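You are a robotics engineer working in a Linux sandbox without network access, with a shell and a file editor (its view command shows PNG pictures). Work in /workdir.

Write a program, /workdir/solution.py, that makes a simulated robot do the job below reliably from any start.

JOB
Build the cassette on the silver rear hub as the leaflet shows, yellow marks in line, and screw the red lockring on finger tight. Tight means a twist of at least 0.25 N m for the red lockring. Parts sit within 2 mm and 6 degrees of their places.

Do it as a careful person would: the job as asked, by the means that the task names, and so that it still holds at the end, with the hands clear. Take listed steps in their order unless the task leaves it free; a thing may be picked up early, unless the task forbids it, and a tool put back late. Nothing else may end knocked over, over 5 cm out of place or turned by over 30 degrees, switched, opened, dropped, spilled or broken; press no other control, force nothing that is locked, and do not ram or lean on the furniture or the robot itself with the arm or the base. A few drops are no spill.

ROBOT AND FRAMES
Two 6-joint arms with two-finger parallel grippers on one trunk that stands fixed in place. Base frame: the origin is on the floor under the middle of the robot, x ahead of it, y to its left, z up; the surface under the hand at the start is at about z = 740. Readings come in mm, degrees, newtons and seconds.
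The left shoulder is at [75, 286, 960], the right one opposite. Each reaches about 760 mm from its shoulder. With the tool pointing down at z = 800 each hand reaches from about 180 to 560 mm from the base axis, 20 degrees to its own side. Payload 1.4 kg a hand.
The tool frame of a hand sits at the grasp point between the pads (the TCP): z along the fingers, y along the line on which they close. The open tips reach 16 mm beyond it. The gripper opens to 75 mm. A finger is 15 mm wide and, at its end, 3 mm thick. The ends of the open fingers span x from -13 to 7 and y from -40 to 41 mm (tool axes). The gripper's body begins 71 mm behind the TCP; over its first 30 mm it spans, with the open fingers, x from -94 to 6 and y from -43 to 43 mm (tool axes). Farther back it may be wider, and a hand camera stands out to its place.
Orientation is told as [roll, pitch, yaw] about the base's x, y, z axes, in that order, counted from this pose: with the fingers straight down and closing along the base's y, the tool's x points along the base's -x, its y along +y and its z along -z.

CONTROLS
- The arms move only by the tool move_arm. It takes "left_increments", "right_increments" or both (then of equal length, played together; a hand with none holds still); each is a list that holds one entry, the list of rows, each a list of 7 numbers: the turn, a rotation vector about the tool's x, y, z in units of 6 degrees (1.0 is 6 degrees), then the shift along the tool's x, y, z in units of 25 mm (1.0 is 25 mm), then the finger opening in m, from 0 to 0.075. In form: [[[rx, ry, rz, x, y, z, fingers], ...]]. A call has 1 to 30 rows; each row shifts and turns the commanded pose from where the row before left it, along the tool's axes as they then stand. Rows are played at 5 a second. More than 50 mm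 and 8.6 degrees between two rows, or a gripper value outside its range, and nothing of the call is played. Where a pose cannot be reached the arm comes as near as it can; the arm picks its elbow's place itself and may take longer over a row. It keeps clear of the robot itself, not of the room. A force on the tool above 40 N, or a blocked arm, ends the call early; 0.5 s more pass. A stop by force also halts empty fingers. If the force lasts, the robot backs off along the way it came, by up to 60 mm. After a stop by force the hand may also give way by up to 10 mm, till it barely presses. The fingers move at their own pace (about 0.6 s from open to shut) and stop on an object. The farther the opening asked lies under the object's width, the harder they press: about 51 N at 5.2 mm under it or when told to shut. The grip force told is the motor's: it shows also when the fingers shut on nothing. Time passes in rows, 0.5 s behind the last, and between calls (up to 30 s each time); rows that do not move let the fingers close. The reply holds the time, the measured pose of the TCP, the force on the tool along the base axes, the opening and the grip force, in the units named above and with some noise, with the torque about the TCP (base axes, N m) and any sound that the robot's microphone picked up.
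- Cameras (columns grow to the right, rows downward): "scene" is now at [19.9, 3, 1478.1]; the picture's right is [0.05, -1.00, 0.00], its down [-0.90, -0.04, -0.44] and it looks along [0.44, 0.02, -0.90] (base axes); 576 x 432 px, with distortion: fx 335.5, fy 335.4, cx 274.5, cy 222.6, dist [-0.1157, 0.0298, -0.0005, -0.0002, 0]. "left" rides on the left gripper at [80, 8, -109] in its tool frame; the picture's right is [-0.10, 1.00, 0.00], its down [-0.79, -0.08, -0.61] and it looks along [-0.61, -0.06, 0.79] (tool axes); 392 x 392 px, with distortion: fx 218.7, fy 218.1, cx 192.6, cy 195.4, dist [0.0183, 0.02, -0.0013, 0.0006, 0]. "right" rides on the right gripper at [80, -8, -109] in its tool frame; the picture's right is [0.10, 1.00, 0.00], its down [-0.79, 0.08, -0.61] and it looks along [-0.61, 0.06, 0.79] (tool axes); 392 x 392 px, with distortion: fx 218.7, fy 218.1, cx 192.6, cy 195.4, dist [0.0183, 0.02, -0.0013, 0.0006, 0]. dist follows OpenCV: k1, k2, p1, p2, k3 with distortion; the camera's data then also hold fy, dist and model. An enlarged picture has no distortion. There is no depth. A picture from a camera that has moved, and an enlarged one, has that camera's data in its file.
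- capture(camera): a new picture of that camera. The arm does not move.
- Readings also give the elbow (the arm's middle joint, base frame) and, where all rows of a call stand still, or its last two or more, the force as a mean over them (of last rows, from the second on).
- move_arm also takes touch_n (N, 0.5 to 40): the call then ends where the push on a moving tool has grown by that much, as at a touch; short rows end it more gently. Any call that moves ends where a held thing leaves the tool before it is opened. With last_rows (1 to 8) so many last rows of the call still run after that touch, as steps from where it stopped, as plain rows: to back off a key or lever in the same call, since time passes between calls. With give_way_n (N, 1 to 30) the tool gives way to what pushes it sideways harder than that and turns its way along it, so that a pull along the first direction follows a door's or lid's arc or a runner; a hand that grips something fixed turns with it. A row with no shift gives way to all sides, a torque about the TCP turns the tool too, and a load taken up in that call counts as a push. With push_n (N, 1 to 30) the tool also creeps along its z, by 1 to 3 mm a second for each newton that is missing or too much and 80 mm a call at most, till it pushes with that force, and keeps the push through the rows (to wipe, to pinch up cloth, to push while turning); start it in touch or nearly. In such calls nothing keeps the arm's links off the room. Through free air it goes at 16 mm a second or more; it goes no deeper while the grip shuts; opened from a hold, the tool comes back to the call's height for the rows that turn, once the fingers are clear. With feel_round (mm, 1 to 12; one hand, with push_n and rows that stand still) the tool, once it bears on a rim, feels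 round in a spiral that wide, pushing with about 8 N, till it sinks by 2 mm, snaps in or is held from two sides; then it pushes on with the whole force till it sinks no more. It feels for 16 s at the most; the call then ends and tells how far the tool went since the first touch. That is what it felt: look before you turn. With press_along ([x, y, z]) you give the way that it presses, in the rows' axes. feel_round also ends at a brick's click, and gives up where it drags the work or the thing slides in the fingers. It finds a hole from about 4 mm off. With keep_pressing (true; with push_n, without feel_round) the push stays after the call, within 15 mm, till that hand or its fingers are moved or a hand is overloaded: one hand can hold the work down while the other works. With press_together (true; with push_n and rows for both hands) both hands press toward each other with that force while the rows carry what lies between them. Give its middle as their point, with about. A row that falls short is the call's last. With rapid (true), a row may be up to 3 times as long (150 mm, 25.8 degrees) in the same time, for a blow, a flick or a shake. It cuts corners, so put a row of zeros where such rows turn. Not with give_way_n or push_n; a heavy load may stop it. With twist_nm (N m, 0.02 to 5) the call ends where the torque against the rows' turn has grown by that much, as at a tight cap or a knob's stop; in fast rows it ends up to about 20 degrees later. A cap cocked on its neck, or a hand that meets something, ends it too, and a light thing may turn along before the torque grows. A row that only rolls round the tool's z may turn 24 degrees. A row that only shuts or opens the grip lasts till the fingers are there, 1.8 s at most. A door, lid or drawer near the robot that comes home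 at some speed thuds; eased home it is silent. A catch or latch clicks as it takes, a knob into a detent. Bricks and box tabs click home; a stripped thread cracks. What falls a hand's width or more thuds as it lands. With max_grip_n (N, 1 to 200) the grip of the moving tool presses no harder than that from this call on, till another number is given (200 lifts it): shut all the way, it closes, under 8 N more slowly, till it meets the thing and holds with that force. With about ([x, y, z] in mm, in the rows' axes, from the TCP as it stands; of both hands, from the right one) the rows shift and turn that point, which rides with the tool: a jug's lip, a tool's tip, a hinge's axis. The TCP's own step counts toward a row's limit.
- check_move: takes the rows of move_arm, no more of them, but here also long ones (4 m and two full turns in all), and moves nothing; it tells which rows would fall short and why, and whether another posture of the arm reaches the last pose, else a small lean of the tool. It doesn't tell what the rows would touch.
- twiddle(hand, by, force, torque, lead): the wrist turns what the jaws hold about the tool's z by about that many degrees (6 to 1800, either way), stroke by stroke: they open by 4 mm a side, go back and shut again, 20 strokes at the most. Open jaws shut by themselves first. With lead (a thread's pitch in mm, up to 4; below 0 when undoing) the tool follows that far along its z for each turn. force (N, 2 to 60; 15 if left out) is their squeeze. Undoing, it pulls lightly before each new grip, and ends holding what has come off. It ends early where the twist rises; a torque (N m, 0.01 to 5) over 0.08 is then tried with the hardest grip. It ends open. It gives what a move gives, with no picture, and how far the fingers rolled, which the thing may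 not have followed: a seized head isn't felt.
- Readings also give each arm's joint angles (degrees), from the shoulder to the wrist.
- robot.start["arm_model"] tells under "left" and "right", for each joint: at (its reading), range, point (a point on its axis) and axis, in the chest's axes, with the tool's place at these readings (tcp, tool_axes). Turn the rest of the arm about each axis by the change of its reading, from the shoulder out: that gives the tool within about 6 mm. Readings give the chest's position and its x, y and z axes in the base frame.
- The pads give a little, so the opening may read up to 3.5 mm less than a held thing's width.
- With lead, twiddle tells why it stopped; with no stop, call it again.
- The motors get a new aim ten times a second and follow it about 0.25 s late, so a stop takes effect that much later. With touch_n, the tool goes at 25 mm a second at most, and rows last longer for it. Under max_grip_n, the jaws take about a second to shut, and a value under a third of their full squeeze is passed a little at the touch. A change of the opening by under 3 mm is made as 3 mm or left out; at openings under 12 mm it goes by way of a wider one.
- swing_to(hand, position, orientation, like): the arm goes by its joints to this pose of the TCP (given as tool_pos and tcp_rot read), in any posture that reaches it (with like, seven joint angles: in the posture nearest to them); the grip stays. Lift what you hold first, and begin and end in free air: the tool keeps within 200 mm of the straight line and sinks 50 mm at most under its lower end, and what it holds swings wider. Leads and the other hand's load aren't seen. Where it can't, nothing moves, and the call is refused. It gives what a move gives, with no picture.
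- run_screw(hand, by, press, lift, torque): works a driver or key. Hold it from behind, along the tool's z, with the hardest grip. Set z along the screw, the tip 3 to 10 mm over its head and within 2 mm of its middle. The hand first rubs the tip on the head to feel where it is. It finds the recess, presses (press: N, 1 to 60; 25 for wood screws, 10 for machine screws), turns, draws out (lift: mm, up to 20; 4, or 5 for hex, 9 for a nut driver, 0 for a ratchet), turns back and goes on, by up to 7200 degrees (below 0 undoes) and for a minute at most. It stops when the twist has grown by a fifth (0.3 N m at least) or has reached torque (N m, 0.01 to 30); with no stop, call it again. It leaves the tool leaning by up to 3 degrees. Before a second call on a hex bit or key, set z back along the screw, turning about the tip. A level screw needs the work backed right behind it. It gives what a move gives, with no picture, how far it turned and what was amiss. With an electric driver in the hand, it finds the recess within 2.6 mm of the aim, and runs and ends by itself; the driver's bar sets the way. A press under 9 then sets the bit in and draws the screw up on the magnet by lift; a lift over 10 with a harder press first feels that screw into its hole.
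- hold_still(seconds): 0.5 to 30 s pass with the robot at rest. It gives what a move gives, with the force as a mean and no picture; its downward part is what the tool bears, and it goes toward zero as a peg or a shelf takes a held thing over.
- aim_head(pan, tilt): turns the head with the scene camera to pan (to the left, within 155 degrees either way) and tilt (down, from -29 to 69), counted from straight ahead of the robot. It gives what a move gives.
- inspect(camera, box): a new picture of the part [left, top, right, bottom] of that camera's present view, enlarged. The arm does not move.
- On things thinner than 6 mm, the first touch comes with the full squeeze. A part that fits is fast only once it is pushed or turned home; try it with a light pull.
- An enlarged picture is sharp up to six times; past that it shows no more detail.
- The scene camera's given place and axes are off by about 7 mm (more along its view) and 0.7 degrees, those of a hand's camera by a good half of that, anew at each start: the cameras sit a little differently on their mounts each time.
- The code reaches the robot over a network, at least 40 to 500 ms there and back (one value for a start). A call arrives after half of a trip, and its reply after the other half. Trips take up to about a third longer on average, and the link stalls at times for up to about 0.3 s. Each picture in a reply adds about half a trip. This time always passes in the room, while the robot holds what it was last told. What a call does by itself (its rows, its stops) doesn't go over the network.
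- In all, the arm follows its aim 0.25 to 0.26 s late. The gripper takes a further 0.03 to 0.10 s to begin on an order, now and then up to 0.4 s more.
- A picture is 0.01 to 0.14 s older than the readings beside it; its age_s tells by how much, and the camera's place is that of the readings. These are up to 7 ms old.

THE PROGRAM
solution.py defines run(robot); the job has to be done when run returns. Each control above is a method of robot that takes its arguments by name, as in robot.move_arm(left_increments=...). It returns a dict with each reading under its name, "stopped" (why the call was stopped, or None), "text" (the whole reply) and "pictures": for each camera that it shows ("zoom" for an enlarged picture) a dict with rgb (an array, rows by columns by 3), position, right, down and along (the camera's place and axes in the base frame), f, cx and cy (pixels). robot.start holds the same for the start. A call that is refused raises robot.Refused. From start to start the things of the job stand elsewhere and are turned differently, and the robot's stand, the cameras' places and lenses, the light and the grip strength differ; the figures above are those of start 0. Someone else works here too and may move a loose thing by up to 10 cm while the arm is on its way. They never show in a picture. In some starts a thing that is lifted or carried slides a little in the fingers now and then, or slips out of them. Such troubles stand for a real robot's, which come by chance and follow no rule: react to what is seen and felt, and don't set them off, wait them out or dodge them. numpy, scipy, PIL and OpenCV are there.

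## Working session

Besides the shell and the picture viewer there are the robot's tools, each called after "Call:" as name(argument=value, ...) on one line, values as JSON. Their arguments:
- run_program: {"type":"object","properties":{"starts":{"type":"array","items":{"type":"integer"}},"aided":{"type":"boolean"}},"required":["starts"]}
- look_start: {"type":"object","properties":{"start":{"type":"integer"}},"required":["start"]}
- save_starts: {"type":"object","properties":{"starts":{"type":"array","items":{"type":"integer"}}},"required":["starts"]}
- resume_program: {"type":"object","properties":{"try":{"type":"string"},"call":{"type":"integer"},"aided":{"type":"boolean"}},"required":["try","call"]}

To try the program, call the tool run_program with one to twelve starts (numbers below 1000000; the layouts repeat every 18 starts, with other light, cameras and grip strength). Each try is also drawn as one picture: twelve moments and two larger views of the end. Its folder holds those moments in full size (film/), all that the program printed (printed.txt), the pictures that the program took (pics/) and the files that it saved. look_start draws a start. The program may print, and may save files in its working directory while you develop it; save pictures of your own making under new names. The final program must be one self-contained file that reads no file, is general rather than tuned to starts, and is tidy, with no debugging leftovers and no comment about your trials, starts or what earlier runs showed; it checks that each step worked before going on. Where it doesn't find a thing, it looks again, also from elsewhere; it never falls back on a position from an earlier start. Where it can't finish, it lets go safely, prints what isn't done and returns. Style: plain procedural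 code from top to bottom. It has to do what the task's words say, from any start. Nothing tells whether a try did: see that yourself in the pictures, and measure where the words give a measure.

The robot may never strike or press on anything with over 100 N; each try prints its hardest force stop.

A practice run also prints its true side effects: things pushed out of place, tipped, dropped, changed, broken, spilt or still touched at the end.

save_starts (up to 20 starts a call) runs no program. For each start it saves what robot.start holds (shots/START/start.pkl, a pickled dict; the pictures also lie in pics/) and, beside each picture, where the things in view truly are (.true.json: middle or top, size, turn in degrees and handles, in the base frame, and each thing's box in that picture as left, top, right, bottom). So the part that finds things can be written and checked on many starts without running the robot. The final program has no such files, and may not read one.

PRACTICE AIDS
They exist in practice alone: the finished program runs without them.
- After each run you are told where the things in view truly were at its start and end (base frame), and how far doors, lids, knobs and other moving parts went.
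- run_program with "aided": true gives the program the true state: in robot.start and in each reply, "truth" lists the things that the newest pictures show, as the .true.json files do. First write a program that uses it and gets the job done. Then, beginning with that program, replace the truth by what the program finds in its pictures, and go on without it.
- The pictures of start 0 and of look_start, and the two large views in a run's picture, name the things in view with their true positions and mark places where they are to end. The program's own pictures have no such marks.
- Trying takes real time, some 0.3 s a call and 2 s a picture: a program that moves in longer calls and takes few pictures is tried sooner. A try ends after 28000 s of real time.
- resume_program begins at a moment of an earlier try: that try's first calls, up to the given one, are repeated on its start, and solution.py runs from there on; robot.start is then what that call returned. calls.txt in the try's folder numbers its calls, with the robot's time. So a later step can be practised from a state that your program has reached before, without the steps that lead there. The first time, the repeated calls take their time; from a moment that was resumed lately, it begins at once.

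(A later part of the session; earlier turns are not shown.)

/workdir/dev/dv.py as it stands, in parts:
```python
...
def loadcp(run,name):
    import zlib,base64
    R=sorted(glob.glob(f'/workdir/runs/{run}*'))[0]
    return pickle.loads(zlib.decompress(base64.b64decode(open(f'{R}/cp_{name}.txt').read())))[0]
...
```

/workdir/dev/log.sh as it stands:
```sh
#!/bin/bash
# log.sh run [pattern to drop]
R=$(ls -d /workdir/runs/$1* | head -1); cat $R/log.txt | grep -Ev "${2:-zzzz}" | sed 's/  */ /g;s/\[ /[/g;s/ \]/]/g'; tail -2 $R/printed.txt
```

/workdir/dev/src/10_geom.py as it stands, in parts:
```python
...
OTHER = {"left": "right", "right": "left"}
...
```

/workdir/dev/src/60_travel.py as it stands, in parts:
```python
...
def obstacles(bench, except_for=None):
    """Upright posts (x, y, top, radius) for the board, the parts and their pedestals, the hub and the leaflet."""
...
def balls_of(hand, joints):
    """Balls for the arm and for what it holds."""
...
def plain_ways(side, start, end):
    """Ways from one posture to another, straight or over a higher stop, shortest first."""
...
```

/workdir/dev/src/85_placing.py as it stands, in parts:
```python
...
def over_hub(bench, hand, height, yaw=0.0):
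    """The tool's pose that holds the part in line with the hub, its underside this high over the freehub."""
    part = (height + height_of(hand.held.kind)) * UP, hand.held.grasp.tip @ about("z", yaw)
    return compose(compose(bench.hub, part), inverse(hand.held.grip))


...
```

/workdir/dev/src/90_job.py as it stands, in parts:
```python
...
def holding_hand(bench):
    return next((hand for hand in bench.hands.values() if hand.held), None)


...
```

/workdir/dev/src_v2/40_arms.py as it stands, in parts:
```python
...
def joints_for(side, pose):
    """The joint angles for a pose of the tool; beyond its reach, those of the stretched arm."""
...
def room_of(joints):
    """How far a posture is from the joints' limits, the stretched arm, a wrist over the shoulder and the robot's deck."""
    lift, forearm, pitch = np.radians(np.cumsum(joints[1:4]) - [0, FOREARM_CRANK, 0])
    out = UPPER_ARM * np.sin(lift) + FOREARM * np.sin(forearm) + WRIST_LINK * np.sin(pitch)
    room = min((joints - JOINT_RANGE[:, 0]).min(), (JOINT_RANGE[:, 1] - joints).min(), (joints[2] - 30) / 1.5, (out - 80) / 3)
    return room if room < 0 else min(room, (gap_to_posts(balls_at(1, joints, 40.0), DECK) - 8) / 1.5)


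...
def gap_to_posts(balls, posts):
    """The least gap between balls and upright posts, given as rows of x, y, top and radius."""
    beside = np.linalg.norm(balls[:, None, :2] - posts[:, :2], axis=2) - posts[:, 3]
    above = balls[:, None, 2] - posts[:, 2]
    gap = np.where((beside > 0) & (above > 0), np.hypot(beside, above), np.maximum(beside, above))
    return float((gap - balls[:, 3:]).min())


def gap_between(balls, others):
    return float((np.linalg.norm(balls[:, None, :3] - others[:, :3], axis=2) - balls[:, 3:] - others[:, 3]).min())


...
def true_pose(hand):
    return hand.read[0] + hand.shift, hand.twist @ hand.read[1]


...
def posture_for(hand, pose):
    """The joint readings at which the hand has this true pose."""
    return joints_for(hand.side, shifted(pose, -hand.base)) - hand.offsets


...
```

```bash
cd /workdir && dev/log.sh 035_start53 'found|TRUTH|hub scene|settled|hub hand' | sed -n '/strokes/,$p' | tail -75 | cut -c1-130
```

```text
[898 1777s] CHECKPOINT 15_1 898
[912 1791s] survey 0 [524.2 -3.2 884.6] 179.59 753.23
[912 1791s] strokes left 45 20 -90
[914 1802s] ring #561 0.85 [-0.1 -0. 5.5]
[916 1805s] ring #563 0.85 [-0.1 -0. 5.7]
[923 1819s] ring grip 0.00 [-0.3 -3.4 9.5]
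[925 1821s] ring #568 0.88 [-0.1 -0.1 5.6]
[928 1827s] ring grip 38.20 [0.8 0.3 0.7]
[929 1829s] STOPPED stopped in row 3 (left hand): the held thing left the tool; the commanded pose is now the measured one
[929 1829s] stroke 10 False 0.00 [-0.8 0.2 0.6] [-2. -3. 1.]
[931 1831s] ring #571 0.90 [-0.1 0. 5.7]
[938 1845s] STOPPED stopped in row 3 (left hand): the held thing left the tool; the commanded pose is now the measured one
[938 1845s] TROUBLE the left arm was stopped in row 3 (left hand): the held thing left the tool; the commanded pose is now the mea
[939 1845s] CHECKPOINT 15_2 939
[952 1858s] survey 0 [524.2 -3.2 884.7] 179.58 753.23
[952 1858s] strokes left 45 20 -90
[954 1868s] ring #576 0.84 [-0.1 -0.1 5.5]
[956 1871s] ring #578 0.82 [-0.1 -0. 5.7]
[973 1906s] ring grip 0.00 [-2. -5. 10.]
[975 1908s] ring #588 0.86 [-0.1 0. 5.7]
[978 1914s] ring grip 0.00 [0.8 -1.4 9.9]
[980 1916s] ring #591 0.89 [-0.1 -0. 5.7]
[985 1926s] ring grip 0.00 [-0.4 -2.5 6.3]
[987 1928s] ring #595 0.88 [-0.1 -0.1 5.6]
[990 1934s] ring grip 0.00 [-2.3 -2.2 7.]
[992 1936s] ring #598 0.90 [-0.1 -0. 5.6]
[997 1946s] ring grip 37.90 [0.4 0.2 -0.]
[998 1948s] STOPPED stopped in row 3 (left hand): the held thing left the tool; the commanded pose is now the measured one
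[998 1948s] stroke 10 False 0.00 [-1.2 0.4 0.2] [0. -1. 1.]
[1000 1950s] ring #602 0.87 [-0.1 0. 5.6]
[1007 1965s] ring grip 37.80 [0.2 -0.1 0.4]
[1008 1966s] STOPPED stopped in row 3 (left hand): the held thing left the tool; the commanded pose is now the measured one
[1008 1966s] stroke 10 False 0.00 [0.1 0.1 0.8] [0. 1. -2.]
[1010 1968s] ring #607 0.84 [-0.1 -0. 5.6]
[1013 1975s] ring grip 0.00 [-3.6 -3. 6.1]
[1015 1977s] ring #610 0.88 [-0.1 -0. 5.7]
[1020 1987s] ring grip 0.00 [-0.3 -0.4 7.5]
[1022 1989s] ring #614 0.90 [-0.1 -0. 5.7]
[1025 1995s] ring grip 38.20 [2.7 1.1 -0.]
[1026 1996s] STOPPED stopped in row 3 (left hand): the torque grew by the amount asked; the commanded pose is now the measured one
[1026 1996s] stroke 5 True 38.40 [-0.7 3.4 -2.] [2. 0. -11.]
[1028 1998s] ring #617 0.86 [-0.1 -0. 5.6]
[1031 2004s] ring grip 0.00 [-2.5 -2.9 8.]
[1033 2006s] ring #620 0.87 [-0.1 -0. 5.7]
[1033 2006s] TROUBLE the lockring doesn't draw down tight
[1034 2006s] CHECKPOINT 15_3 1034
[1048 2020s] survey 0 [524.3 -3.1 884.7] 179.61 753.23
[1048 2020s] strokes left 45 20 -90
[1050 2031s] ring #622 0.85 [-0.1 -0.1 5.5]
[1052 2033s] ring #624 0.91 [-0.1 0. 5.7]
[1061 2052s] ring grip 0.00 [-1.4 -1.9 8.6]
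[1063 2055s] ring #630 0.92 [-0.1 -0. 5.6]
[1068 2065s] ring grip 0.00 [-1.9 0.7 8.1]
[1070 2067s] ring #634 0.89 [-0.1 -0. 5.7]
[1077 2082s] ring grip 0.00 [-1.3 -1.6 6.7]
[1079 2084s] ring #639 0.90 [-0.1 0. 5.7]
[1084 2094s] ring grip 0.00 [-2. -3.7 5.1]
[1086 2096s] ring #643 0.91 [-0.1 0. 5.7]
[1089 2103s] ring grip 0.00 [0.5 -0.5 8.3]
[1091 2105s] ring #646 0.91 [-0.1 -0. 5.6]
[1096 2116s] ring grip 0.00 [-2.6 -1.8 6.9]
[1098 2117s] ring #650 0.90 [-0.1 0. 5.7]
[1111 2144s] ring grip 0.00 [-1.9 -3. 9.4]
[1113 2146s] ring #658 0.91 [-0.1 -0. 5.6]
[1130 2182s] ring grip 46.40 [0.5 0.8 -1.5]
[1132 2183s] ring #668 0.84 [-0.1 -0. 5.7]
[1139 2198s] ring grip 0.00 [-0.5 -2.3 4.8]
[1141 2200s] ring #673 0.86 [-0.1 -0. 5.6]
[1144 2206s] ring grip 38.20 [1.7 0.7 0.8]
[1145 2207s] STOPPED stopped in row 3 (left hand): the torque grew by the amount asked; the commanded pose is now the measured one
[1145 2207s] stroke 10 True 38.20 [-2.7 3. 0.] [8. 2. -8.]
[1147 2209s] ring #676 0.87 [-0.1 -0. 5.6]
[1147 2209s] TROUBLE the lockring doesn't draw down tight
Looking again, because the lockring doesn't draw down tight.
Stopped, because the lockring doesn't draw down tight. Not done: tightening the lockring.
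```

```bash
cd /workdir && dev/log.sh 035_start53 'found|TRUTH|hub scene' | sed -n '/strokes/,$p' | awk -F'[][ ]' '$2>=800 && $2<=1010' | grep -v "ring #" | cut -c1-110 | head -150
```

```text
[800 1574s] settled [-0.1 -0.2 -0.2 0.2 0.1 0.]
[801 1574s] hub hand #510 0.58 [-0.5 -0.2 -0.2 0.1 0.1 0.2]
[802 1576s] ring grip 38.20 [1.4 0.5 -0.6]
[803 1582s] stroke 110 False 37.00 [3.3 -1.6 -0.6] [9. 25. 8.]
[805 1588s] hub hand #511 0.58 [-0.1 -0.6 -0.8 0.1 -0.1 -0.1]
[806 1592s] settled [0.6 -0.1 1.9 -0.4 -0.2 0.1]
[807 1592s] hub hand #513 0.59 [0.9 1.3 0.9 -0.1 0. 0.2]
[808 1594s] ring grip 37.00 [-1.5 -0.6 0.7]
[809 1599s] stroke 110 False 37.00 [-4.1 1.3 -3.2] [-1. 28. 13.]
[811 1605s] hub hand #514 0.59 [-0.7 -1.1 -0.7 0.1 -0. -0.1]
[812 1609s] settled [-0.1 0.5 -2.4 0.1 0.1 -0.2]
[813 1609s] hub hand #516 0.59 [-0.3 -0.2 0.6 -0.2 0. 0.]
[814 1613s] settled [-0.1 -0.5 -0.1 0.2 0.1 -0.]
[815 1613s] hub hand #517 0.59 [0.8 0.9 -0.2 -0. -0. 0.]
[816 1615s] ring grip 37.00 [-1.9 -0.5 -0.]
[817 1620s] stroke 110 False 37.00 [-6.7 1.4 -2.5] [-4. 5. 11.]
[819 1626s] hub hand #518 0.61 [-0.6 -0.9 -0.4 0.2 0. -0.3]
[820 1630s] settled [0.6 -0.6 1.2 -0.2 -0.1 0.1]
[821 1630s] hub hand #520 0.59 [0.2 0.5 0.3 -0.1 0.1 0.1]
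[822 1632s] ring grip 37.00 [-1.1 -0.7 0.5]
[823 1640s] stroke 105 False 37.00 [-2.9 -0.4 -2.2] [0. 18. 38.]
[825 1646s] hub hand #521 0.66 [-0.1 -0.5 -0.4 0.1 0. -0.3]
[826 1650s] settled [-1.4 1. -2.6 0.2 0.3 -0.1]
[827 1650s] hub hand #523 0.64 [0.7 1.8 0.4 -0. -0. 0.2]
[828 1655s] settled [0.6 0.3 1.2 0.1 -0.1 -0.]
[829 1655s] hub hand #524 0.63 [0.1 -0.1 -0.3 -0. 0. -0.1]
[830 1659s] settled [1. 0.1 1.9 -0.2 -0.3 0.3]
[831 1659s] hub hand #525 0.62 [-0.7 -1.2 0.2 0. -0. 0.]
[832 1663s] settled [-0.9 0.9 -0.2 0.1 0.1 -0.1]
[833 1663s] hub hand #526 0.64 [0.6 0.8 -0. -0. 0. -0.]
[834 1665s] ring grip 0.00 [-1.3 -3.1 9.2]
[836 1667s] hub hand #527 0.65 [0.3 1.4 -0.4 0.2 0.1 0.5]
[837 1671s] settled [0.2 -0.5 1. -0.1 -0.2 -0.1]
[838 1671s] hub hand #529 0.65 [-0.7 -1.5 0.1 -0.2 -0. -0.5]
[839 1673s] ring grip 38.20 [1.4 0.7 0.8]
[840 1675s] STOPPED stopped in row 5 (left hand): the torque grew by the amount asked; the commanded pose is n
[840 1675s] stroke 15 True 37.00 [-1.2 0.7 -2.4] [2. -5. -5.]
[842 1677s] hub hand #530 0.63 [-0.4 -1. -0.1 0. -0.1 -0.1]
[843 1682s] settled [0.1 0.7 -0.3 0.3 0.2 0.5]
[844 1682s] hub hand #532 0.64 [0.3 0.7 0.2 -0.1 -0. -0.1]
[845 1684s] ring grip 38.20 [-0.1 -0.1 -0.4]
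[846 1685s] STOPPED stopped in row 3 (left hand): the held thing left the tool; the commanded pose is now the 
[846 1685s] stroke 10 False 0.00 [-1.2 -0.4 0.8] [-1. 1. 3.]
[848 1687s] hub hand #533 0.64 [-0.4 -0.8 -0.2 0.1 0.1 0.1]
[849 1692s] settled [-0.8 0.3 2.2 -0. -0. 0.1]
[850 1692s] hub hand #535 0.63 [0.7 1.4 0. -0.1 0. 0.1]
[851 1696s] settled [1. 2. -1.3 0.3 0.1 0.1]
[852 1696s] hub hand #536 0.63 [0.3 -0.3 0.3 0. -0.2 -0.]
[853 1700s] settled [-0.4 0.9 -2.8 0.1 0. -0.]
[854 1700s] hub hand #537 0.63 [-0.3 -0.1 0.1 -0. 0.1 -0.]
[855 1704s] settled [-0.7 0.3 1.2 -0. -0. 0.]
[856 1704s] hub hand #538 0.63 [0. 0.6 -0.2 -0. 0. -0.]
[857 1708s] settled [0.5 -0.2 -0.8 -0.1 0.1 0.]
[858 1708s] hub hand #539 0.65 [-0.1 -0.1 0.1 0. -0. 0.1]
[859 1712s] settled [-0.4 -0.5 -0. -0. 0.2 -0.]
[860 1712s] hub hand #540 0.65 [-0.1 -0.3 -0.1 0. 0. -0.]
[861 1714s] ring grip 37.90 [0. -0.4 0.3]
[862 1716s] STOPPED stopped in row 3 (left hand): the held thing left the tool; the commanded pose is now the 
[862 1716s] stroke 10 False 0.00 [-2. 2.2 -0.5] [4. -1. 2.]
[864 1718s] hub hand #541 0.63 [-0.5 -1. -0.5 0. -0. -0.1]
[865 1722s] settled [1.1 -1. -0.5 -0.7 -0. 0.]
[866 1722s] hub hand #543 0.62 [0.5 0.6 0.4 -0. 0.1 0.2]
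[867 1726s] settled [0.1 -2.1 -0.2 -0.4 -0. 0.2]
[868 1726s] hub hand #544 0.65 [-0.1 0.5 0.1 -0.1 0.1 -0.1]
[869 1730s] settled [0.3 0.1 -3.6 0.1 0.2 0.1]
[870 1730s] hub hand #545 0.64 [0.6 0. 0.3 0. -0.1 0.1]
[871 1734s] settled [0.1 -0.1 -1.8 0.1 0.2 -0.]
[872 1734s] hub hand #546 0.66 [-0.2 -0.3 -0.1 -0. 0.1 -0.1]
[873 1739s] settled [0.3 -0.3 -1.1 0. -0.1 -0.]
[874 1739s] hub hand #547 0.64 [-0.3 -0.3 0. -0. -0.1 -0.1]
[875 1743s] settled [0.4 -0.7 1.2 0. -0. -0.1]
[876 1743s] hub hand #548 0.65 [-0. 0.1 -0.2 0. -0. 0.]
[877 1745s] ring grip 37.50 [-0.4 0.2 0.8]
[878 1746s] STOPPED stopped in row 3 (left hand): the held thing left the tool; the commanded pose is now the 
[878 1746s] stroke 10 False 0.00 [0.1 1. -0.3] [6. -2. 2.]
[880 1749s] hub hand #549 0.64 [-0.5 -0.9 -0.5 -0. 0.1 -0.1]
[881 1753s] settled [-0.4 1.3 -0. 0.1 0.2 0.2]
[882 1753s] hub hand #551 0.65 [0.5 0.6 0.3 0. -0. 0.1]
[883 1755s] ring grip 37.40 [-1.2 -0.2 0.4]
[884 1756s] STOPPED stopped in row 3 (left hand): the held thing left the tool; the commanded pose is now the 
[884 1756s] stroke 10 False 0.00 [1. -1.2 0.7] [-4. 3. 2.]
[886 1758s] hub hand #552 0.65 [-0.5 -0.7 -0.3 -0. 0. -0.1]
[887 1762s] settled [-0.3 1.2 0.6 -0. -0. -0.]
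[888 1762s] hub hand #554 0.66 [0.3 0.4 0.1 0.1 -0.1 0.1]
[889 1764s] ring grip 37.40 [-0.8 0.7 0.3]
[890 1767s] STOPPED stopped in row 5 (left hand): the torque grew by the amount asked; the commanded pose is n
[890 1767s] stroke 20 True 37.00 [0. 1. -1.5] [6. -2. -6.]
[892 1769s] hub hand #555 0.63 [-0.1 -0. -0.2 0. 0.1 0.1]
[893 1773s] settled [0.1 1.2 -0.2 0.2 0.3 0.6]
[894 1773s] hub hand #557 0.65 [0.2 0.2 0.5 -0.1 0. -0.]
[895 1775s] ring grip 0.00 [-0.9 -2.1 5.2]
[897 1777s] hub hand #558 0.64 [1.1 1.8 -0.2 0.2 -0.1 0.4]
[897 1777s] TROUBLE the lockring doesn't draw down tight
[898 1777s] CHECKPOINT 15_1 898
[901 1790s] settled [-2.2 -2.8 0.1 -0.4 0.2 0.1]
[912 1791s] survey 0 [524.2 -3.2 884.6] 179.59 753.23
[912 1791s] strokes left 45 20 -90
[914 1802s] hub hand #560 0.72 [-1.2 -0.7 2.8 -0.5 0.3 -0.5]
[916 1805s] hub hand #562 0.64 [0.2 0.4 0.5 0. -0. 0.1]
[917 1809s] settled [1.1 1.1 -5.2 0.1 0.2 0.]
[918 1809s] hub hand #564 0.64 [-0. 0.3 0. 0.1 -0.1 0.3]
[919 1813s] settled [-0.2 1.9 -2.1 0.2 0. 0.1]
[920 1813s] hub hand #565 0.64 [0.1 0.3 -0.2 -0.1 0. -0.3]
[921 1817s] settled [-0.1 0.2 -0.4 0.3 -0. 0.1]
[922 1817s] hub hand #566 0.63 [-0.3 -0.8 -0.1 -0.1 0.1 -0.3]
[923 1819s] ring grip 0.00 [-0.3 -3.4 9.5]
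[925 1821s] hub hand #567 0.65 [1. 1.9 -0.3 0. 0. 0.3]
[926 1825s] settled [0. 0.2 1. -0.1 -0.1 -0.2]
[927 1825s] hub hand #569 0.64 [-0.6 -1.3 0.5 0. -0. -0.1]
[928 1827s] ring grip 38.20 [0.8 0.3 0.7]
[929 1829s] STOPPED stopped in row 3 (left hand): the held thing left the tool; the commanded pose is now the 
[929 1829s] stroke 10 False 0.00 [-0.8 0.2 0.6] [-2. -3. 1.]
[931 1831s] hub hand #570 0.64 [-0.5 -1.3 -0.8 0.1 0. -0.]
[932 1835s] settled [0.7 1.2 -1.9 0.2 0.1 -0.1]
[933 1835s] hub hand #572 0.65 [0.9 1.2 0.6 -0. -0.1 0.]
[934 1840s] settled [-0.1 0.3 -1.7 0.2 0.1 -0.]
[935 1840s] hub hand #573 0.64 [-0.2 -0.1 -0.2 0. 0. 0.1]
[936 1844s] settled [-0.5 -0.7 0.4 -0. 0.1 -0.1]
[937 1844s] hub hand #574 0.66 [-0. 0.6 0.5 0.1 0.1 0.2]
[938 1845s] STOPPED stopped in row 3 (left hand): the held thing left the tool; the commanded pose is now the 
[938 1845s] TROUBLE the left arm was stopped in row 3 (left hand): the held thing left the tool; the commanded
[939 1845s] CHECKPOINT 15_2 939
[941 1856s] settled [0.5 0.3 -0.9 -0.2 0.2 -0.2]
[952 1858s] survey 0 [524.2 -3.2 884.7] 179.58 753.23
[952 1858s] strokes left 45 20 -90
[954 1868s] hub hand #575 0.74 [-1. -0.5 2.6 -0.6 0.4 -0.6]
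[956 1871s] hub hand #577 0.65 [0. -0. 0.7 -0. -0.1 0.2]
[957 1875s] settled [1.3 0. 1.1 -0.1 -0.1 0.1]
[958 1875s] hub hand #579 0.65 [-0.2 -0. -0.5 0. 0. -0.1]
[959 1879s] settled [0.6 0.3 -1.9 0.2 -0. -0.]
[960 1879s] hub hand #580 0.64 [0.8 1.6 0.5 -0. -0. 0.1]
[961 1883s] settled [0.6 1.3 -1.5 0.3 0.1 0.2]
[962 1883s] hub hand #581 0.65 [-0.2 -0.9 -0.3 -0.1 0.1 -0.1]
[963 1887s] settled [-1.5 0.2 -3.8 0.3 0.1 -0.2]
[964 1887s] hub hand #582 0.65 [-0.6 -0.5 0.3 -0. -0.1 -0.1]
[965 1892s] settled [0.1 -0. 2.9 -0.1 -0.1 0.2]
[966 1892s] hub hand #583 0.65 [0.7 0.9 -0.2 0.1 -0. 0.2]
[967 1896s] settled [0.6 -0.9 3.5 -0.3 -0.3 0.2]
[968 1896s] hub hand #584 0.63 [-0.7 -0.4 -0. 0. 0.1 0.]
[969 1900s] settled [-0.4 1.2 -1.8 0.1 0.2 -0.1]
[970 1900s] hub hand #585 0.65 [0.4 -0.2 -0.1 -0.1 -0. -0.2]
[971 1904s] settled [-0.6 -0.1 -0.4 -0. 0. 0.1]
[972 1904s] hub hand #586 0.64 [-0.1 0.3 0. 0.1 -0. 0.1]
[973 1906s] ring grip 0.00 [-2. -5. 10.]
[975 1908s] hub hand #587 0.64 [1. 1.4 0.1 0. 0. 0.1]
[976 1912s] settled [-0.2 0.5 0.6 0.2 0.1 -0.1]
[977 1912s] hub hand #589 0.64 [-0.5 -0.9 0. -0.1 -0.1 -0.4]
[978 1914s] ring grip 0.00 [0.8 -1.4 9.9]
[980 1916s] hub hand #590 0.65 [0.4 0.6 -0.1 0.1 -0. 0.4]
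[981 1920s] settled [-0.9 0.3 -2.1 -0. 0.1 -0.1]
```

```bash
cd /workdir && cat > dev/t14.py <<'EOF'
exec(open('dev/dv.py').read())
for run,cp in (('035_start49','2_1'),('035_start57','2_1'),('035_start58','2_1'),('035_start58','2_2'),('035_start67','2_1')):
    b=loadcp(run,cp); hand=holding_hand(b); other=b.hands[OTHER[hand.name]]
    start=joints_for(hand.side,hand.aim); end=posture_for(hand,over_hub(b,hand,36))
    posts, other_arm = obstacles(b), balls_of(other, joints_for(other.side, other.read))
    print(run,cp,'hub',b.hub[0],'other',true_pose(other)[0],'start',start.round(0),'end',end.round(0),'rooms',round(room_of(start),1),round(room_of(end),1))
    def g(j):
        B=balls_of(hand,j); return round(gap_to_posts(B,posts)),round(gap_between(B,other_arm)),round(room_of(j))
    print(g(start),g(end),[round(room_of(j)) for j in b.grasp.postures])
    for way in plain_ways(hand.side,start,end)[:26:3]:
        G=np.array([g(j) for j in way]); print(len(way),G.min(0),G.argmin(0))
EOF
python3 dev/t14.py
```

```text
035_start49 2_1 hub [427.69  94.43 876.15] other [445.12  10.01 932.88] start [-16.  54.  69.  73.  43. -18.] end [ -1.  36. 133. -64.  21.  79.] rooms 14.9 18.9
(23, 231, 15) (21, 32, 19) [16, 19, 12, 14, 25, 15, 20, 17]
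29 [-16  32  15] [13 28 16]
29 [-16  32  15] [13 28 16]
29 [-16  32  18] [10 27  0]
29 [-16  32  18] [10 27  0]
30 [21 30 17] [29 24  0]
30 [14 28 18] [ 7 27  0]
33 [-12  31   5] [16 31  3]
34 [-4 32  5] [14 32  3]
38 [12 32 -4] [17 36  6]
035_start57 2_1 hub [489.16  94.04 868.39] other [508.4   13.75 919.04] start [-16.  58.  61.  68.  39. -10.] end [ -2.  38. 127. -65.  23.  79.] rooms 19.9 20.6
(24, 226, 20) (21, 30, 21) [16, 21, 13, 13, 21, 17, 18, 20]
28 [-19  30  17] [14 27 13]
28 [21 27 20] [27 23 22]
28 [-15  30  21] [20 26 25]
28 [18 25 21] [ 6 25 24]
28 [ 1 14 21] [ 7 22 23]
29 [-5 21 17] [12 26 13]
33 [-8 30 10] [16 32  3]
33 [-9 29 10] [25 31  3]
38 [ 7 30  0] [19 37  6]
035_start58 2_1 hub [437.85  41.57 880.02] other [459.35 -48.23 932.23] start [ -9.  50.  76.  69.  42. -22.] end [  7.  36. 130. -63.  18.  77.] rooms 18.5 15.9
(25, 233, 19) (21, 35, 16) [16, 16, 13, 11, 27, 17, 21, 18]
28 [-19  35  13] [12 27 14]
28 [-19  35  13] [12 27 14]
28 [-8 34 16] [19 26 26]
28 [-17  35  16] [16 26 26]
29 [-16  35  13] [12 28 15]
29 [19 30 16] [ 6 25 27]
33 [-6 35  8] [13 32  3]
33 [-9 35  8] [25 30  3]
37 [12 35  0] [15 36  5]
035_start58 2_2 hub [437.57  40.06 878.93] other [460.45 -54.58 939.04] start [-47.   8.  93.  71.  88. -12.] end [  7.  36. 130. -64.  18.  77.] rooms 17.4 16.1
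(129, 524, 17) (21, 42, 16) [16, 16, 13, 11, 27, 17, 21, 18]
29 [-15  41  16] [16 27 28]
29 [-15  41  16] [16 27 28]
29 [-15  41  16] [16 27 28]
29 [-6 29 16] [15 25 26]
33 [ 7 42 16] [15 32 31]
35 [ 5 42 16] [14 33 33]
36 [10 42 16] [21 35  1]
36 [10 42 16] [21 35  1]
37 [21 29 14] [36 34  3]
035_start67 2_1 hub [439.42  88.62 890.35] other [458.61   0.85 949.8 ] start [-15.  54.  69.  74.  43. -19.] end [ -1.  35. 133. -63.  21.  77.] rooms 14.4 18.6
(26, 233, 14) (21, 37, 19) [17, 19, 13, 14, 24, 14, 19, 16]
29 [-17  37  15] [13 28 15]
29 [-17  37  15] [13 28 15]
29 [-14  37  17] [ 9 27  0]
29 [-14  37  17] [ 9 27  0]
30 [21 35 17] [29 23  0]
30 [16 33 17] [ 6 27  0]
33 [-12  37   4] [16 31  3]
34 [-4 37  4] [14 33  3]
38 [14 37 -4] [17 37  5]
```

```bash
cd /workdir && dev/log.sh 035_start56 'found|hub scene|mark' | awk -F'[][ ]' '$2>=108 && $2<=156' | grep -v "TRUTH.*\(spacer\|1[0-9]\|21\|28\|lock\)" | cut -c1-150; echo; dev/log.sh 035_start67 'found|hub scene|TRUTH' | awk -F'[][ ]' '$2>=222 && $2<=256' | cut -c1-150
```

```text
[109 184s] held #48 0.66 [-0. -0. 0. 0. -0.1 0.]
[109 184s] on hub [-0.2 1.4 2.3] [0.1 -0. -0.2]
[110 188s] settled [-0.6 -0.7 -0.8 -0. 0.3 -0.1]
[111 188s] hub hand #49 0.75 [1. -0.8 -0.2 0. 0.1 -0.1]
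[113 188s] held #52 0.64 [-0.1 0.1 0.1 0.2 -0.1 0.]
[113 188s] on hub [1.8 -0.1 2.2] [-0.1 -0.1 0.]
[114 193s] settled [-0.2 0.6 -0.5 0.1 -0.2 -0.]
[115 193s] hub hand #53 0.75 [-0.8 0.7 -0.1 -0. -0. 0.1]
[117 193s] held #56 0.66 [0.1 -0. -0.1 0.4 0.3 0.]
[117 193s] on hub [-0.6 0.4 2.3] [-0.5 -0.1 -0.1]
[118 199s] lower -8 [-0.2 0.2 -7.2] [0.1 0.2 0.1] [-0.6 0.2 -0.1]
[119 204s] lower -28.55 [-0.8 0.1 -25.1] [-0. 0.4 -0.1] [0.4 0.4 0.]
[120 204s] hub hand #57 0.77 [0.2 -0.3 -0.1 0. -0.1 -0.1]
[122 204s] held #60 0.58 [-0.1 -0.1 -0.1 -0.8 -0.2 -0.]
[122 204s] on hub [-0.2 0.3 -25.4] [0.9 0.5 0.]
[126 209s] seated #62 0.81 [-0.3 0.3 -0.5] [-1. -0.1 0.]
[126 209s] CHECKPOINT 2_0 126
[126 209s] PART 24 left [14.3 3.8 0.8] 4.00
[129 217s] hub hand #64 0.83 [3.3 -0.2 -2.5 -0. 0.9 0.6]
[130 217s] hub hand #65 0.86 [0. 0.1 -0.1 0. 0. 0.]
[132 223s] sight #66 0.83 [-0.7 -0.3 0.4 -0.3 0.2 0.]
[133 229s] settled [3.6 -0.9 5.6 -0.7 -1.2 -0.2]
[134 229s] sight #67 0.88 [-0.6 -0.8 0.2 0. -0.1 -0.1]
[135 233s] settled [-1.4 -1.9 -1.4 -0.1 0.1 0.]
[136 233s] sight #68 0.83 [-0.1 -0.2 -0. 0. 0. -0.1]
[136 233s] close_in [1. 1.3 2.3 0.2 0. 0.]
[137 237s] settled [2.5 -0.2 2.3 -0. -0.4 -0.2]
[138 237s] sight #69 0.85 [-0.5 -0.7 -0.3 -0. 0. -0.1]
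[138 237s] close_in [-3.2 -0.7 -1.5 0.1 0.5 0.2]
[139 241s] settled [-0.6 0.5 -0.8 -0. 0.1 0.1]
[140 241s] sight #70 0.84 [0.3 -0.2 0.4 -0. -0. 0.]
[140 241s] close_in [0.5 -0.9 2. 0.1 -0.1 -0.]
[141 246s] settled [-0.3 0.9 -1.6 0.2 0.1 0.1]
[142 246s] sight #71 0.85 [0.6 -0.5 -0.1 0.4 -0.3 6.1]
[142 246s] close_in [0.5 -1.6 2.5 0.3 -0.3 -0.]
[143 250s] settled [-0.8 0.6 -1.1 0.2 0.1 -0.]
[144 250s] sight #72 0.83 [-1.1 -0.5 -0. 0.8 0.1 1.5]
[144 250s] close_in [-1.8 -2.2 2.4 0.7 -0. 1.5]
[145 253s] settled [-0.3 0.2 -0.8 -0. -0. 0.]
[146 253s] sight #73 0.79 [0.4 0.6 0.6 2.3 -0.9 3.2]
[146 253s] close_in [0.1 -0.2 3.1 2.4 -0.8 0.1]
[147 257s] settled [0.3 -0.3 -1.2 -0.1 -0.2 0.]
[148 257s] sight #74 0.81 [-0.6 -1.8 0.1 1. 0.1 -0.3]
[148 257s] close_in [-0.9 -1.5 2.6 1.1 0.3 -0.2]
[149 261s] settled [-0.3 -1.3 0.4 -0.1 0.1 -0.]
[150 261s] sight #75 0.24 [-1.1 -1. 1.1 1.3 -1. -1.2]
[153 266s] TROUBLE the 24-tooth sprocket is not where it was
[154 266s] TRUTH {'name': 'twenty-eight-tooth sprocket', 'centre': [435.0, -55.0, 848.0], 'yaw': -90.0, 'tilt': 0, 'foot_top_z': [847.0, 849.0]}
[154 266s] TRUTH {'name': 'thirteen-tooth sprocket', 'centre': [470.0, -390.0, 770.0], 'yaw': -81.0, 'tilt': 0, 'foot_top_z': [769.0, 771.0]}
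[154 266s] CHECKPOINT 2_1 154
[156 275s] settled [1.3 -0. 0.2 0.2 -0.1 0.]

[222 360s] hub hand #99 0.74 [0. 0.4 0.4 -0.1 -0. -0.1]
[224 360s] held #102 0.49 [-0. 0.1 -0.1 0.6 -0.1 0.]
[224 360s] on hub [-0.4 0. -20.8] [-0.9 0. -0.1]
[228 365s] seated #104 0.77 [-0.7 0.1 -0.3] [-1.2 0. -0.]
[228 365s] CHECKPOINT 4_0 228
[228 365s] PART 21 left [5.3 20.8 0.8] 0.00
[231 371s] hub hand #106 0.76 [4. -1.8 -3.5 0.1 0.4 -0.3]
[232 371s] hub hand #107 0.76 [-0. 0.2 -0.1 0. -0. -0.]
[234 377s] mark 0.00 0.00
[234 377s] sight #108 0.93 [-2.5 1.3 1.5 0.1 0.4 0.]
[235 383s] settled [2.6 -0.6 -0.6 -0.2 -0.5 -0.3]
[236 383s] sight #109 0.94 [0.5 -0.7 0.2 0. -0. -0.2]
[237 387s] settled [1.7 0.8 0.9 0. -0.3 -0.1]
[238 387s] sight #110 0.92 [-0.3 0.4 -0.3 0. 0. 0.]
[238 387s] close_in [-1.5 -0.5 -0.3 -0. 0.2 0.1]
[239 391s] settled [0.6 -0.2 -0.2 0. 0.1 -0.1]
[240 391s] sight #111 0.91 [-0.3 -0.3 -0.9 0.2 0.1 -0.5]
[240 391s] close_in [-0. -0.6 0.1 0.1 -0. -0.5]
[241 396s] gripped 1.30
[242 398s] picked 1.30 [-0.6 0. -1.5]
[246 405s] mark 17.14 7.18
[246 405s] held #113 0.89 [5.1 -8. 0.8 -0. 0. 15.7]
[246 405s] on hub [-9. 6.6 38.3] [-0.3 0.7 16.2]
[246 405s] TROUBLE the 21-tooth sprocket sits too far askew in the fingers
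[247 405s] CHECKPOINT 4_1 247
[248 408s] TROUBLE the left arm was short of its aim
[249 408s] CHECKPOINT 4_2 249
[250 408s] TROUBLE the left arm was short of its aim
[251 408s] CHECKPOINT 4_3 251
[252 409s] TROUBLE the left arm was short of its aim
```

```bash
cd /workdir && cat > dev/t15.py <<'EOF'
import glob,re,sys,numpy as np
np.set_printoptions(precision=1,suppress=True,linewidth=180)
from collections import defaultdict
D=defaultdict(list)
for R in sorted(sum([glob.glob(f'runs/{a}_*') for a in sys.argv[1:]],[])):
    kind=None; first=False
    for l in open(R+'/log.txt'):
        w=l.replace('[',' ').replace(']',' ').split()
        if len(w)<3: continue
        if w[2]=='PART': kind=w[3]
        if w[2]=='picked': first=True
        if w[2]=='held' and first:
            first=False; D[kind].append((R[5:],np.array(w[5:11],float)))
for k,v in D.items():
    A=np.array([a for _,a in v]); print(k,len(A),'mean',A.mean(0),'sd',A.std(0))
    for r,a in v:
        if np.abs(a[3:]).max()>(5 if k in('28','24','21','19') else 3.5) or np.abs(a[:3]).max()>(9 if k in('28','24','21','19') else 2.5): print('    ',r,a)
EOF
python3 dev/t15.py 034 035; dev/log.sh 035_start58 'found|hub scene|mark' | awk -F'[][ ]' '$2>=229 && $2<=356' | grep -v "TRUTH.*\(spacer\|1[0-9]\|21\|eight\|lock\)" | cut -c1-150; ls runs/035_start58 | grep -v "^fit" | head -30
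```

```text
28 24 mean [-1.1  0.6  1.4  0.4  0.5 -1. ] sd [4.9 3.2 2.9 0.6 0.4 0.8]
     035_start54 [-12.2   6.4   7.4  -0.    0.8  -1.9]
spacer 115 mean [-0.2 -0.1  1.4  0.   0.2  0. ] sd [0.4 0.3 0.6 1.3 1.  0. ]
     034_start41 [ 0.1  0.5  1.3 -2.9 -3.9 -0.1]
     034_start47 [-0.8 -0.4  2.9 -0.9 -0.2 -0. ]
     035_start48 [ 1.   0.1  2.7  0.6 -0.1  0. ]
     035_start48 [-0.4 -0.1  2.7  5.7  0.4  0.1]
     035_start48 [-0.1 -0.   1.8  4.   0.2  0.1]
     035_start52 [ 1.1  0.1  2.9 -1.4 -0.4 -0. ]
     035_start53 [-0.3 -0.4  2.5 -4.7 -1.4 -0. ]
     035_start54 [-0.2 -0.1  3.   2.8  1.8  0. ]
     035_start59 [-0.1 -0.8  3.3  1.8  4.7  0.1]
24 22 mean [ 1.4 -0.1 -1.2  0.6  0.4 -0.5] sd [4.2 3.1 2.1 0.9 0.7 2.4]
     035_start50 [13.1  0.4 -1.2  0.5  0.5 -1.2]
     035_start59 [-0.5 -6.5  0.2  0.6  1.2 -6.6]
21 21 mean [-0.8 -0.6 -0.8  0.   0.7 -3. ] sd [ 3.9  3.2  1.3  0.9  1.4 18.5]
     034_start43 [-9.6  3.9 -0.5  0.6  0.1 -2.9]
     035_start53 [  0.   -2.6  -2.3  -3.    6.7 -83.8]
     035_start67 [ 5.1 -8.   0.8 -0.   0.  15.7]
19 18 mean [-0.8  1.5 -1.2  0.3  0.3 -0.8] sd [3.1 1.7 1.2 0.4 0.5 1.7]
17 17 mean [-0.  -0.   0.2  0.   0.1 -0.1] sd [0.3 0.2 0.4 0.4 0.3 0.1]
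15 17 mean [-0.4  0.1  0.3 -0.1  0.2  0.1] sd [0.2 0.2 0.3 0.4 0.3 0.2]
13 17 mean [-0.3 -0.1  0.5  0.4  0.3 -0. ] sd [0.4 0.2 0.4 1.1 0.6 0.2]
11 16 mean [ 0.  -0.   0.1  0.   0.1 -0. ] sd [0.2 0.1 0.2 0.8 0.3 0.1]
lockring 16 mean [ 0.5  0.2  0.5 -0.3  0.6  0. ] sd [0.6 0.3 0.4 0.7 0.5 0. ]
[229 354s] hub hand #85 0.86 [0.1 -0. -0.1 -0. -0. -0.]
[229 354s] TROUBLE there is no free way for the left arm
[230 354s] TRUTH {'name': 'twenty-one-tooth sprocket', 'centre': [290.0, 380.0, 770.0], 'yaw': -70.0, 'tilt': 0, 'foot_top_z': [769.0, 771.0]}
[230 354s] TRUTH {'name': 'nineteen-tooth sprocket', 'centre': [305.0, 255.0, 770.0], 'yaw': -98.0, 'tilt': 0, 'foot_top_z': [769.0, 771.0]}
[230 354s] TRUTH {'name': 'seventeen-tooth sprocket', 'centre': [465.0, -95.0, 770.0], 'yaw': -76.0, 'tilt': 0, 'foot_top_z': [769.0, 771.0]}
[230 354s] TRUTH {'name': 'thirteen-tooth sprocket', 'centre': [470.0, -290.0, 770.0], 'yaw': -81.0, 'tilt': 0, 'foot_top_z': [769.0, 771.0]}
[230 354s] CHECKPOINT 2_2 230
[232 370s] settled [0.2 -0.8 0.3 -0.3 -0.3 -0.1]
[234 379s] settled [-0. 3.9 -4.1 0.9 0.1 -0.]
[235 382s] settled [2.4 2.8 -1. 0.8 -0.4 0.1]
[242 400s] settled [1.3 0.7 -0.6 -0.2 -0.2 -0.1]
[353 445s] survey 12 [439.9 42.3 879.4] -179.83 746.58
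[354 445s] TRUTH {'name': 'twenty-one-tooth sprocket', 'centre': [290.0, 380.0, 770.0], 'yaw': -70.0, 'tilt': 0, 'foot_top_z': [769.0, 771.0]}
[354 445s] TRUTH {'name': 'nineteen-tooth sprocket', 'centre': [305.0, 255.0, 770.0], 'yaw': -98.0, 'tilt': 0, 'foot_top_z': [769.0, 771.0]}
[354 445s] TRUTH {'name': 'seventeen-tooth sprocket', 'centre': [465.0, -95.0, 770.0], 'yaw': -76.0, 'tilt': 0, 'foot_top_z': [769.0, 771.0]}
[354 445s] TRUTH {'name': 'thirteen-tooth sprocket', 'centre': [470.0, -290.0, 770.0], 'yaw': -81.0, 'tilt': 0, 'foot_top_z': [769.0, 771.0]}
[354 445s] CHECKPOINT 2_3 354
calls.txt
cp_0_0.txt
cp_1_0.txt
cp_2_0.txt
cp_2_1.txt
cp_2_2.txt
cp_2_3.txt
film
film.png
log.txt
pairs.txt
pics
printed.txt
solution.py
texts.txt
```

```bash
cd /workdir && dev/log.sh 035_start53 'hub scene|TRUTH|hub hand|settled' | sed -n '/PART 21/,/CHECKPOINT/p' | cut -c1-130; grep "found 21" runs/035_start53/log.txt | head -3;  grep "twenty-four" runs/035_start58/log.txt | cut -c1-170; grep -h "twenty-four" runs/035_start5[68]/printed.txt
```

```text
[185 341s] PART 21 left [10.7 21.8 0.9] 4.00
[191 358s] mark 171.43 -0.07
[191 358s] sight #95 0.75 [-1.1 -0.5 -1.3 -0. 0. 0.1]
[193 364s] sight #96 0.72 [-0.2 0.4 -0.5 -0. -0. 0.]
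[195 368s] sight #97 0.71 [-0.1 -0.1 0.2 0. -0. 0.]
[195 368s] close_in [0.7 -0.7 -0.1 -0.1 -0.1 -0.2]
[197 373s] sight #98 0.69 [0.4 0.4 0.6 0.1 -0.1 -0.1]
[197 373s] close_in [0.8 1.4 0.5 0.2 -0.1 -0.1]
[198 377s] gripped 0.90
[199 379s] picked 0.90 [-0.4 0.7 -3.]
[202 384s] mark -85.71 6.44
[202 384s] held #100 0.91 [0. -2.6 -2.3 -3. 6.7 -83.8]
[202 384s] on hub [2.1 3.4 31.6] [0.5 -1.2 -83.9]
[206 396s] held #102 0.87 [-1.3 3.9 2.4 1.6 -1.3 -0.1]
[206 396s] on hub [1.6 -4. 18.] [-2.4 0.8 0.3]
[209 401s] held #104 0.90 [-0.3 -0.3 0.5 -0. -0.1 -0.2]
[209 401s] on hub [-0.1 1.2 6.7] [0.3 0.4 -0.4]
[212 406s] held #106 0.91 [0.1 0.1 0.1 -0. -0. -0.]
[212 406s] on hub [0.1 0.3 3.6] [0.3 0. -0.2]
[213 412s] lower -8 [0. 0.1 -5.3] [0.1 0.2 0.] [-0.6 1.3 0.1]
[214 414s] lower -17.55 [-0.1 0.1 -14.9] [-0. 0.1 0.] [-1. 0.6 0.8]
[216 414s] held #108 0.85 [-0.1 0.2 0.2 -0. 0.1 0.]
[216 414s] on hub [0. -0. -14.7] [-0. 0. 0.1]
[220 420s] seated #110 0.79 [0.3 -0.1 1.9] [-2.2 -1.6 -0.6]
[234 457s] seated #117 0.77 [-0.5 0.1 -0.1] [-0. 0. 0.5]
[234 457s] CHECKPOINT 5_0 234
[27 16s] found 21 [379.8 332.4 775.7] -74.31 0.67
[161 293s] TRUTH {'name': 'twenty-four-tooth sprocket', 'centre': [451.0, 208.0, 812.0], 'yaw': -107.0, 'tilt': 40, 'foot_top_z': [775.0, 850.0]}
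[230 354s] TRUTH {'name': 'twenty-four-tooth sprocket', 'centre': [285.0, 532.0, 946.0], 'yaw': -103.0, 'tilt': 89, 'foot_top_z': [895.0, 996.0]}
[354 445s] TRUTH {'name': 'twenty-four-tooth sprocket', 'centre': [458.0, 210.0, 770.0], 'yaw': -112.0, 'tilt': 19, 'foot_top_z': [746.0, 793.0]}
[467 511s] TRUTH {'name': 'twenty-four-tooth sprocket', 'centre': [458.0, 210.0, 770.0], 'yaw': -112.0, 'tilt': 19, 'foot_top_z': [746.0, 793.0]}
```

```bash
cd /workdir && cat dev/show.py; ls runs/035_start58/pics | tail -3; ls runs/035_start58/film
```

```text
import sys,glob,cv2,numpy as np
sys.path.insert(0,'/workdir/dev')
from plot import grid
# show.py run cols n|run:n ...
def rd(R): return sorted(glob.glob(f'/workdir/runs/{R}*'))[0]
cols=int(sys.argv[2]); ims=[]
for n in sys.argv[3:]:
    R,n=n.split(':') if ':' in n else (sys.argv[1],n)
    im=cv2.imread(f'{rd(R)}/fit_{int(n):03d}.jpg')[...,::-1].copy()
    if im.shape[1]>700: lab=im[:24,:250].copy(); im=im[32:620,138:726].copy(); im[:24,:250]=lab
    s=min(500,1500//cols); ims.append(cv2.resize(im,(s,s),interpolation=cv2.INTER_AREA))
grid(ims,cols)
499_zoom.png
500_scene.json
500_scene.png
00_0s.png
01_27s.png
02_62s.png
03_93s.png
04_128s.png
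05_172s.png
06_230s.png
07_296s.png
08_333s.png
09_402s.png
10_467s.png
11_531s.png
```

```bash
cd /workdir && grep -B3 "found 21" runs/035_start53/log.txt | head -5; ls runs/035_start53/pics | head -30 | tr '\n' ' '; python3 dev/show.py 035_start53 3 95 96 98 035_start56:74 035_start56:75 035_start67:111
```

```text
[25 16s] mark 154.29 1.83
[26 16s] mark 171.43 3.16
[27 16s] mark -171.43 -0.07
[27 16s] found 21 [379.8 332.4 775.7] -74.31 0.67
000_left.json 000_left.png 000_right.json 000_right.png 000_scene.json 000_scene.png 007_zoom.json 007_zoom.png 008_zoom.json 008_zoom.png 009_zoom.json 009_zoom.png 010_zoom.json 010_zoom.png 012_scene.json 012_scene.png 013_zoom.json 013_zoom.png 014_zoom.json 014_zoom.png 015_zoom.json 015_zoom.png 016_zoom.json 016_zoom.png 017_zoom.json 017_zoom.png 018_zoom.json 018_zoom.png 019_zoom.json 019_zoom.png 
```

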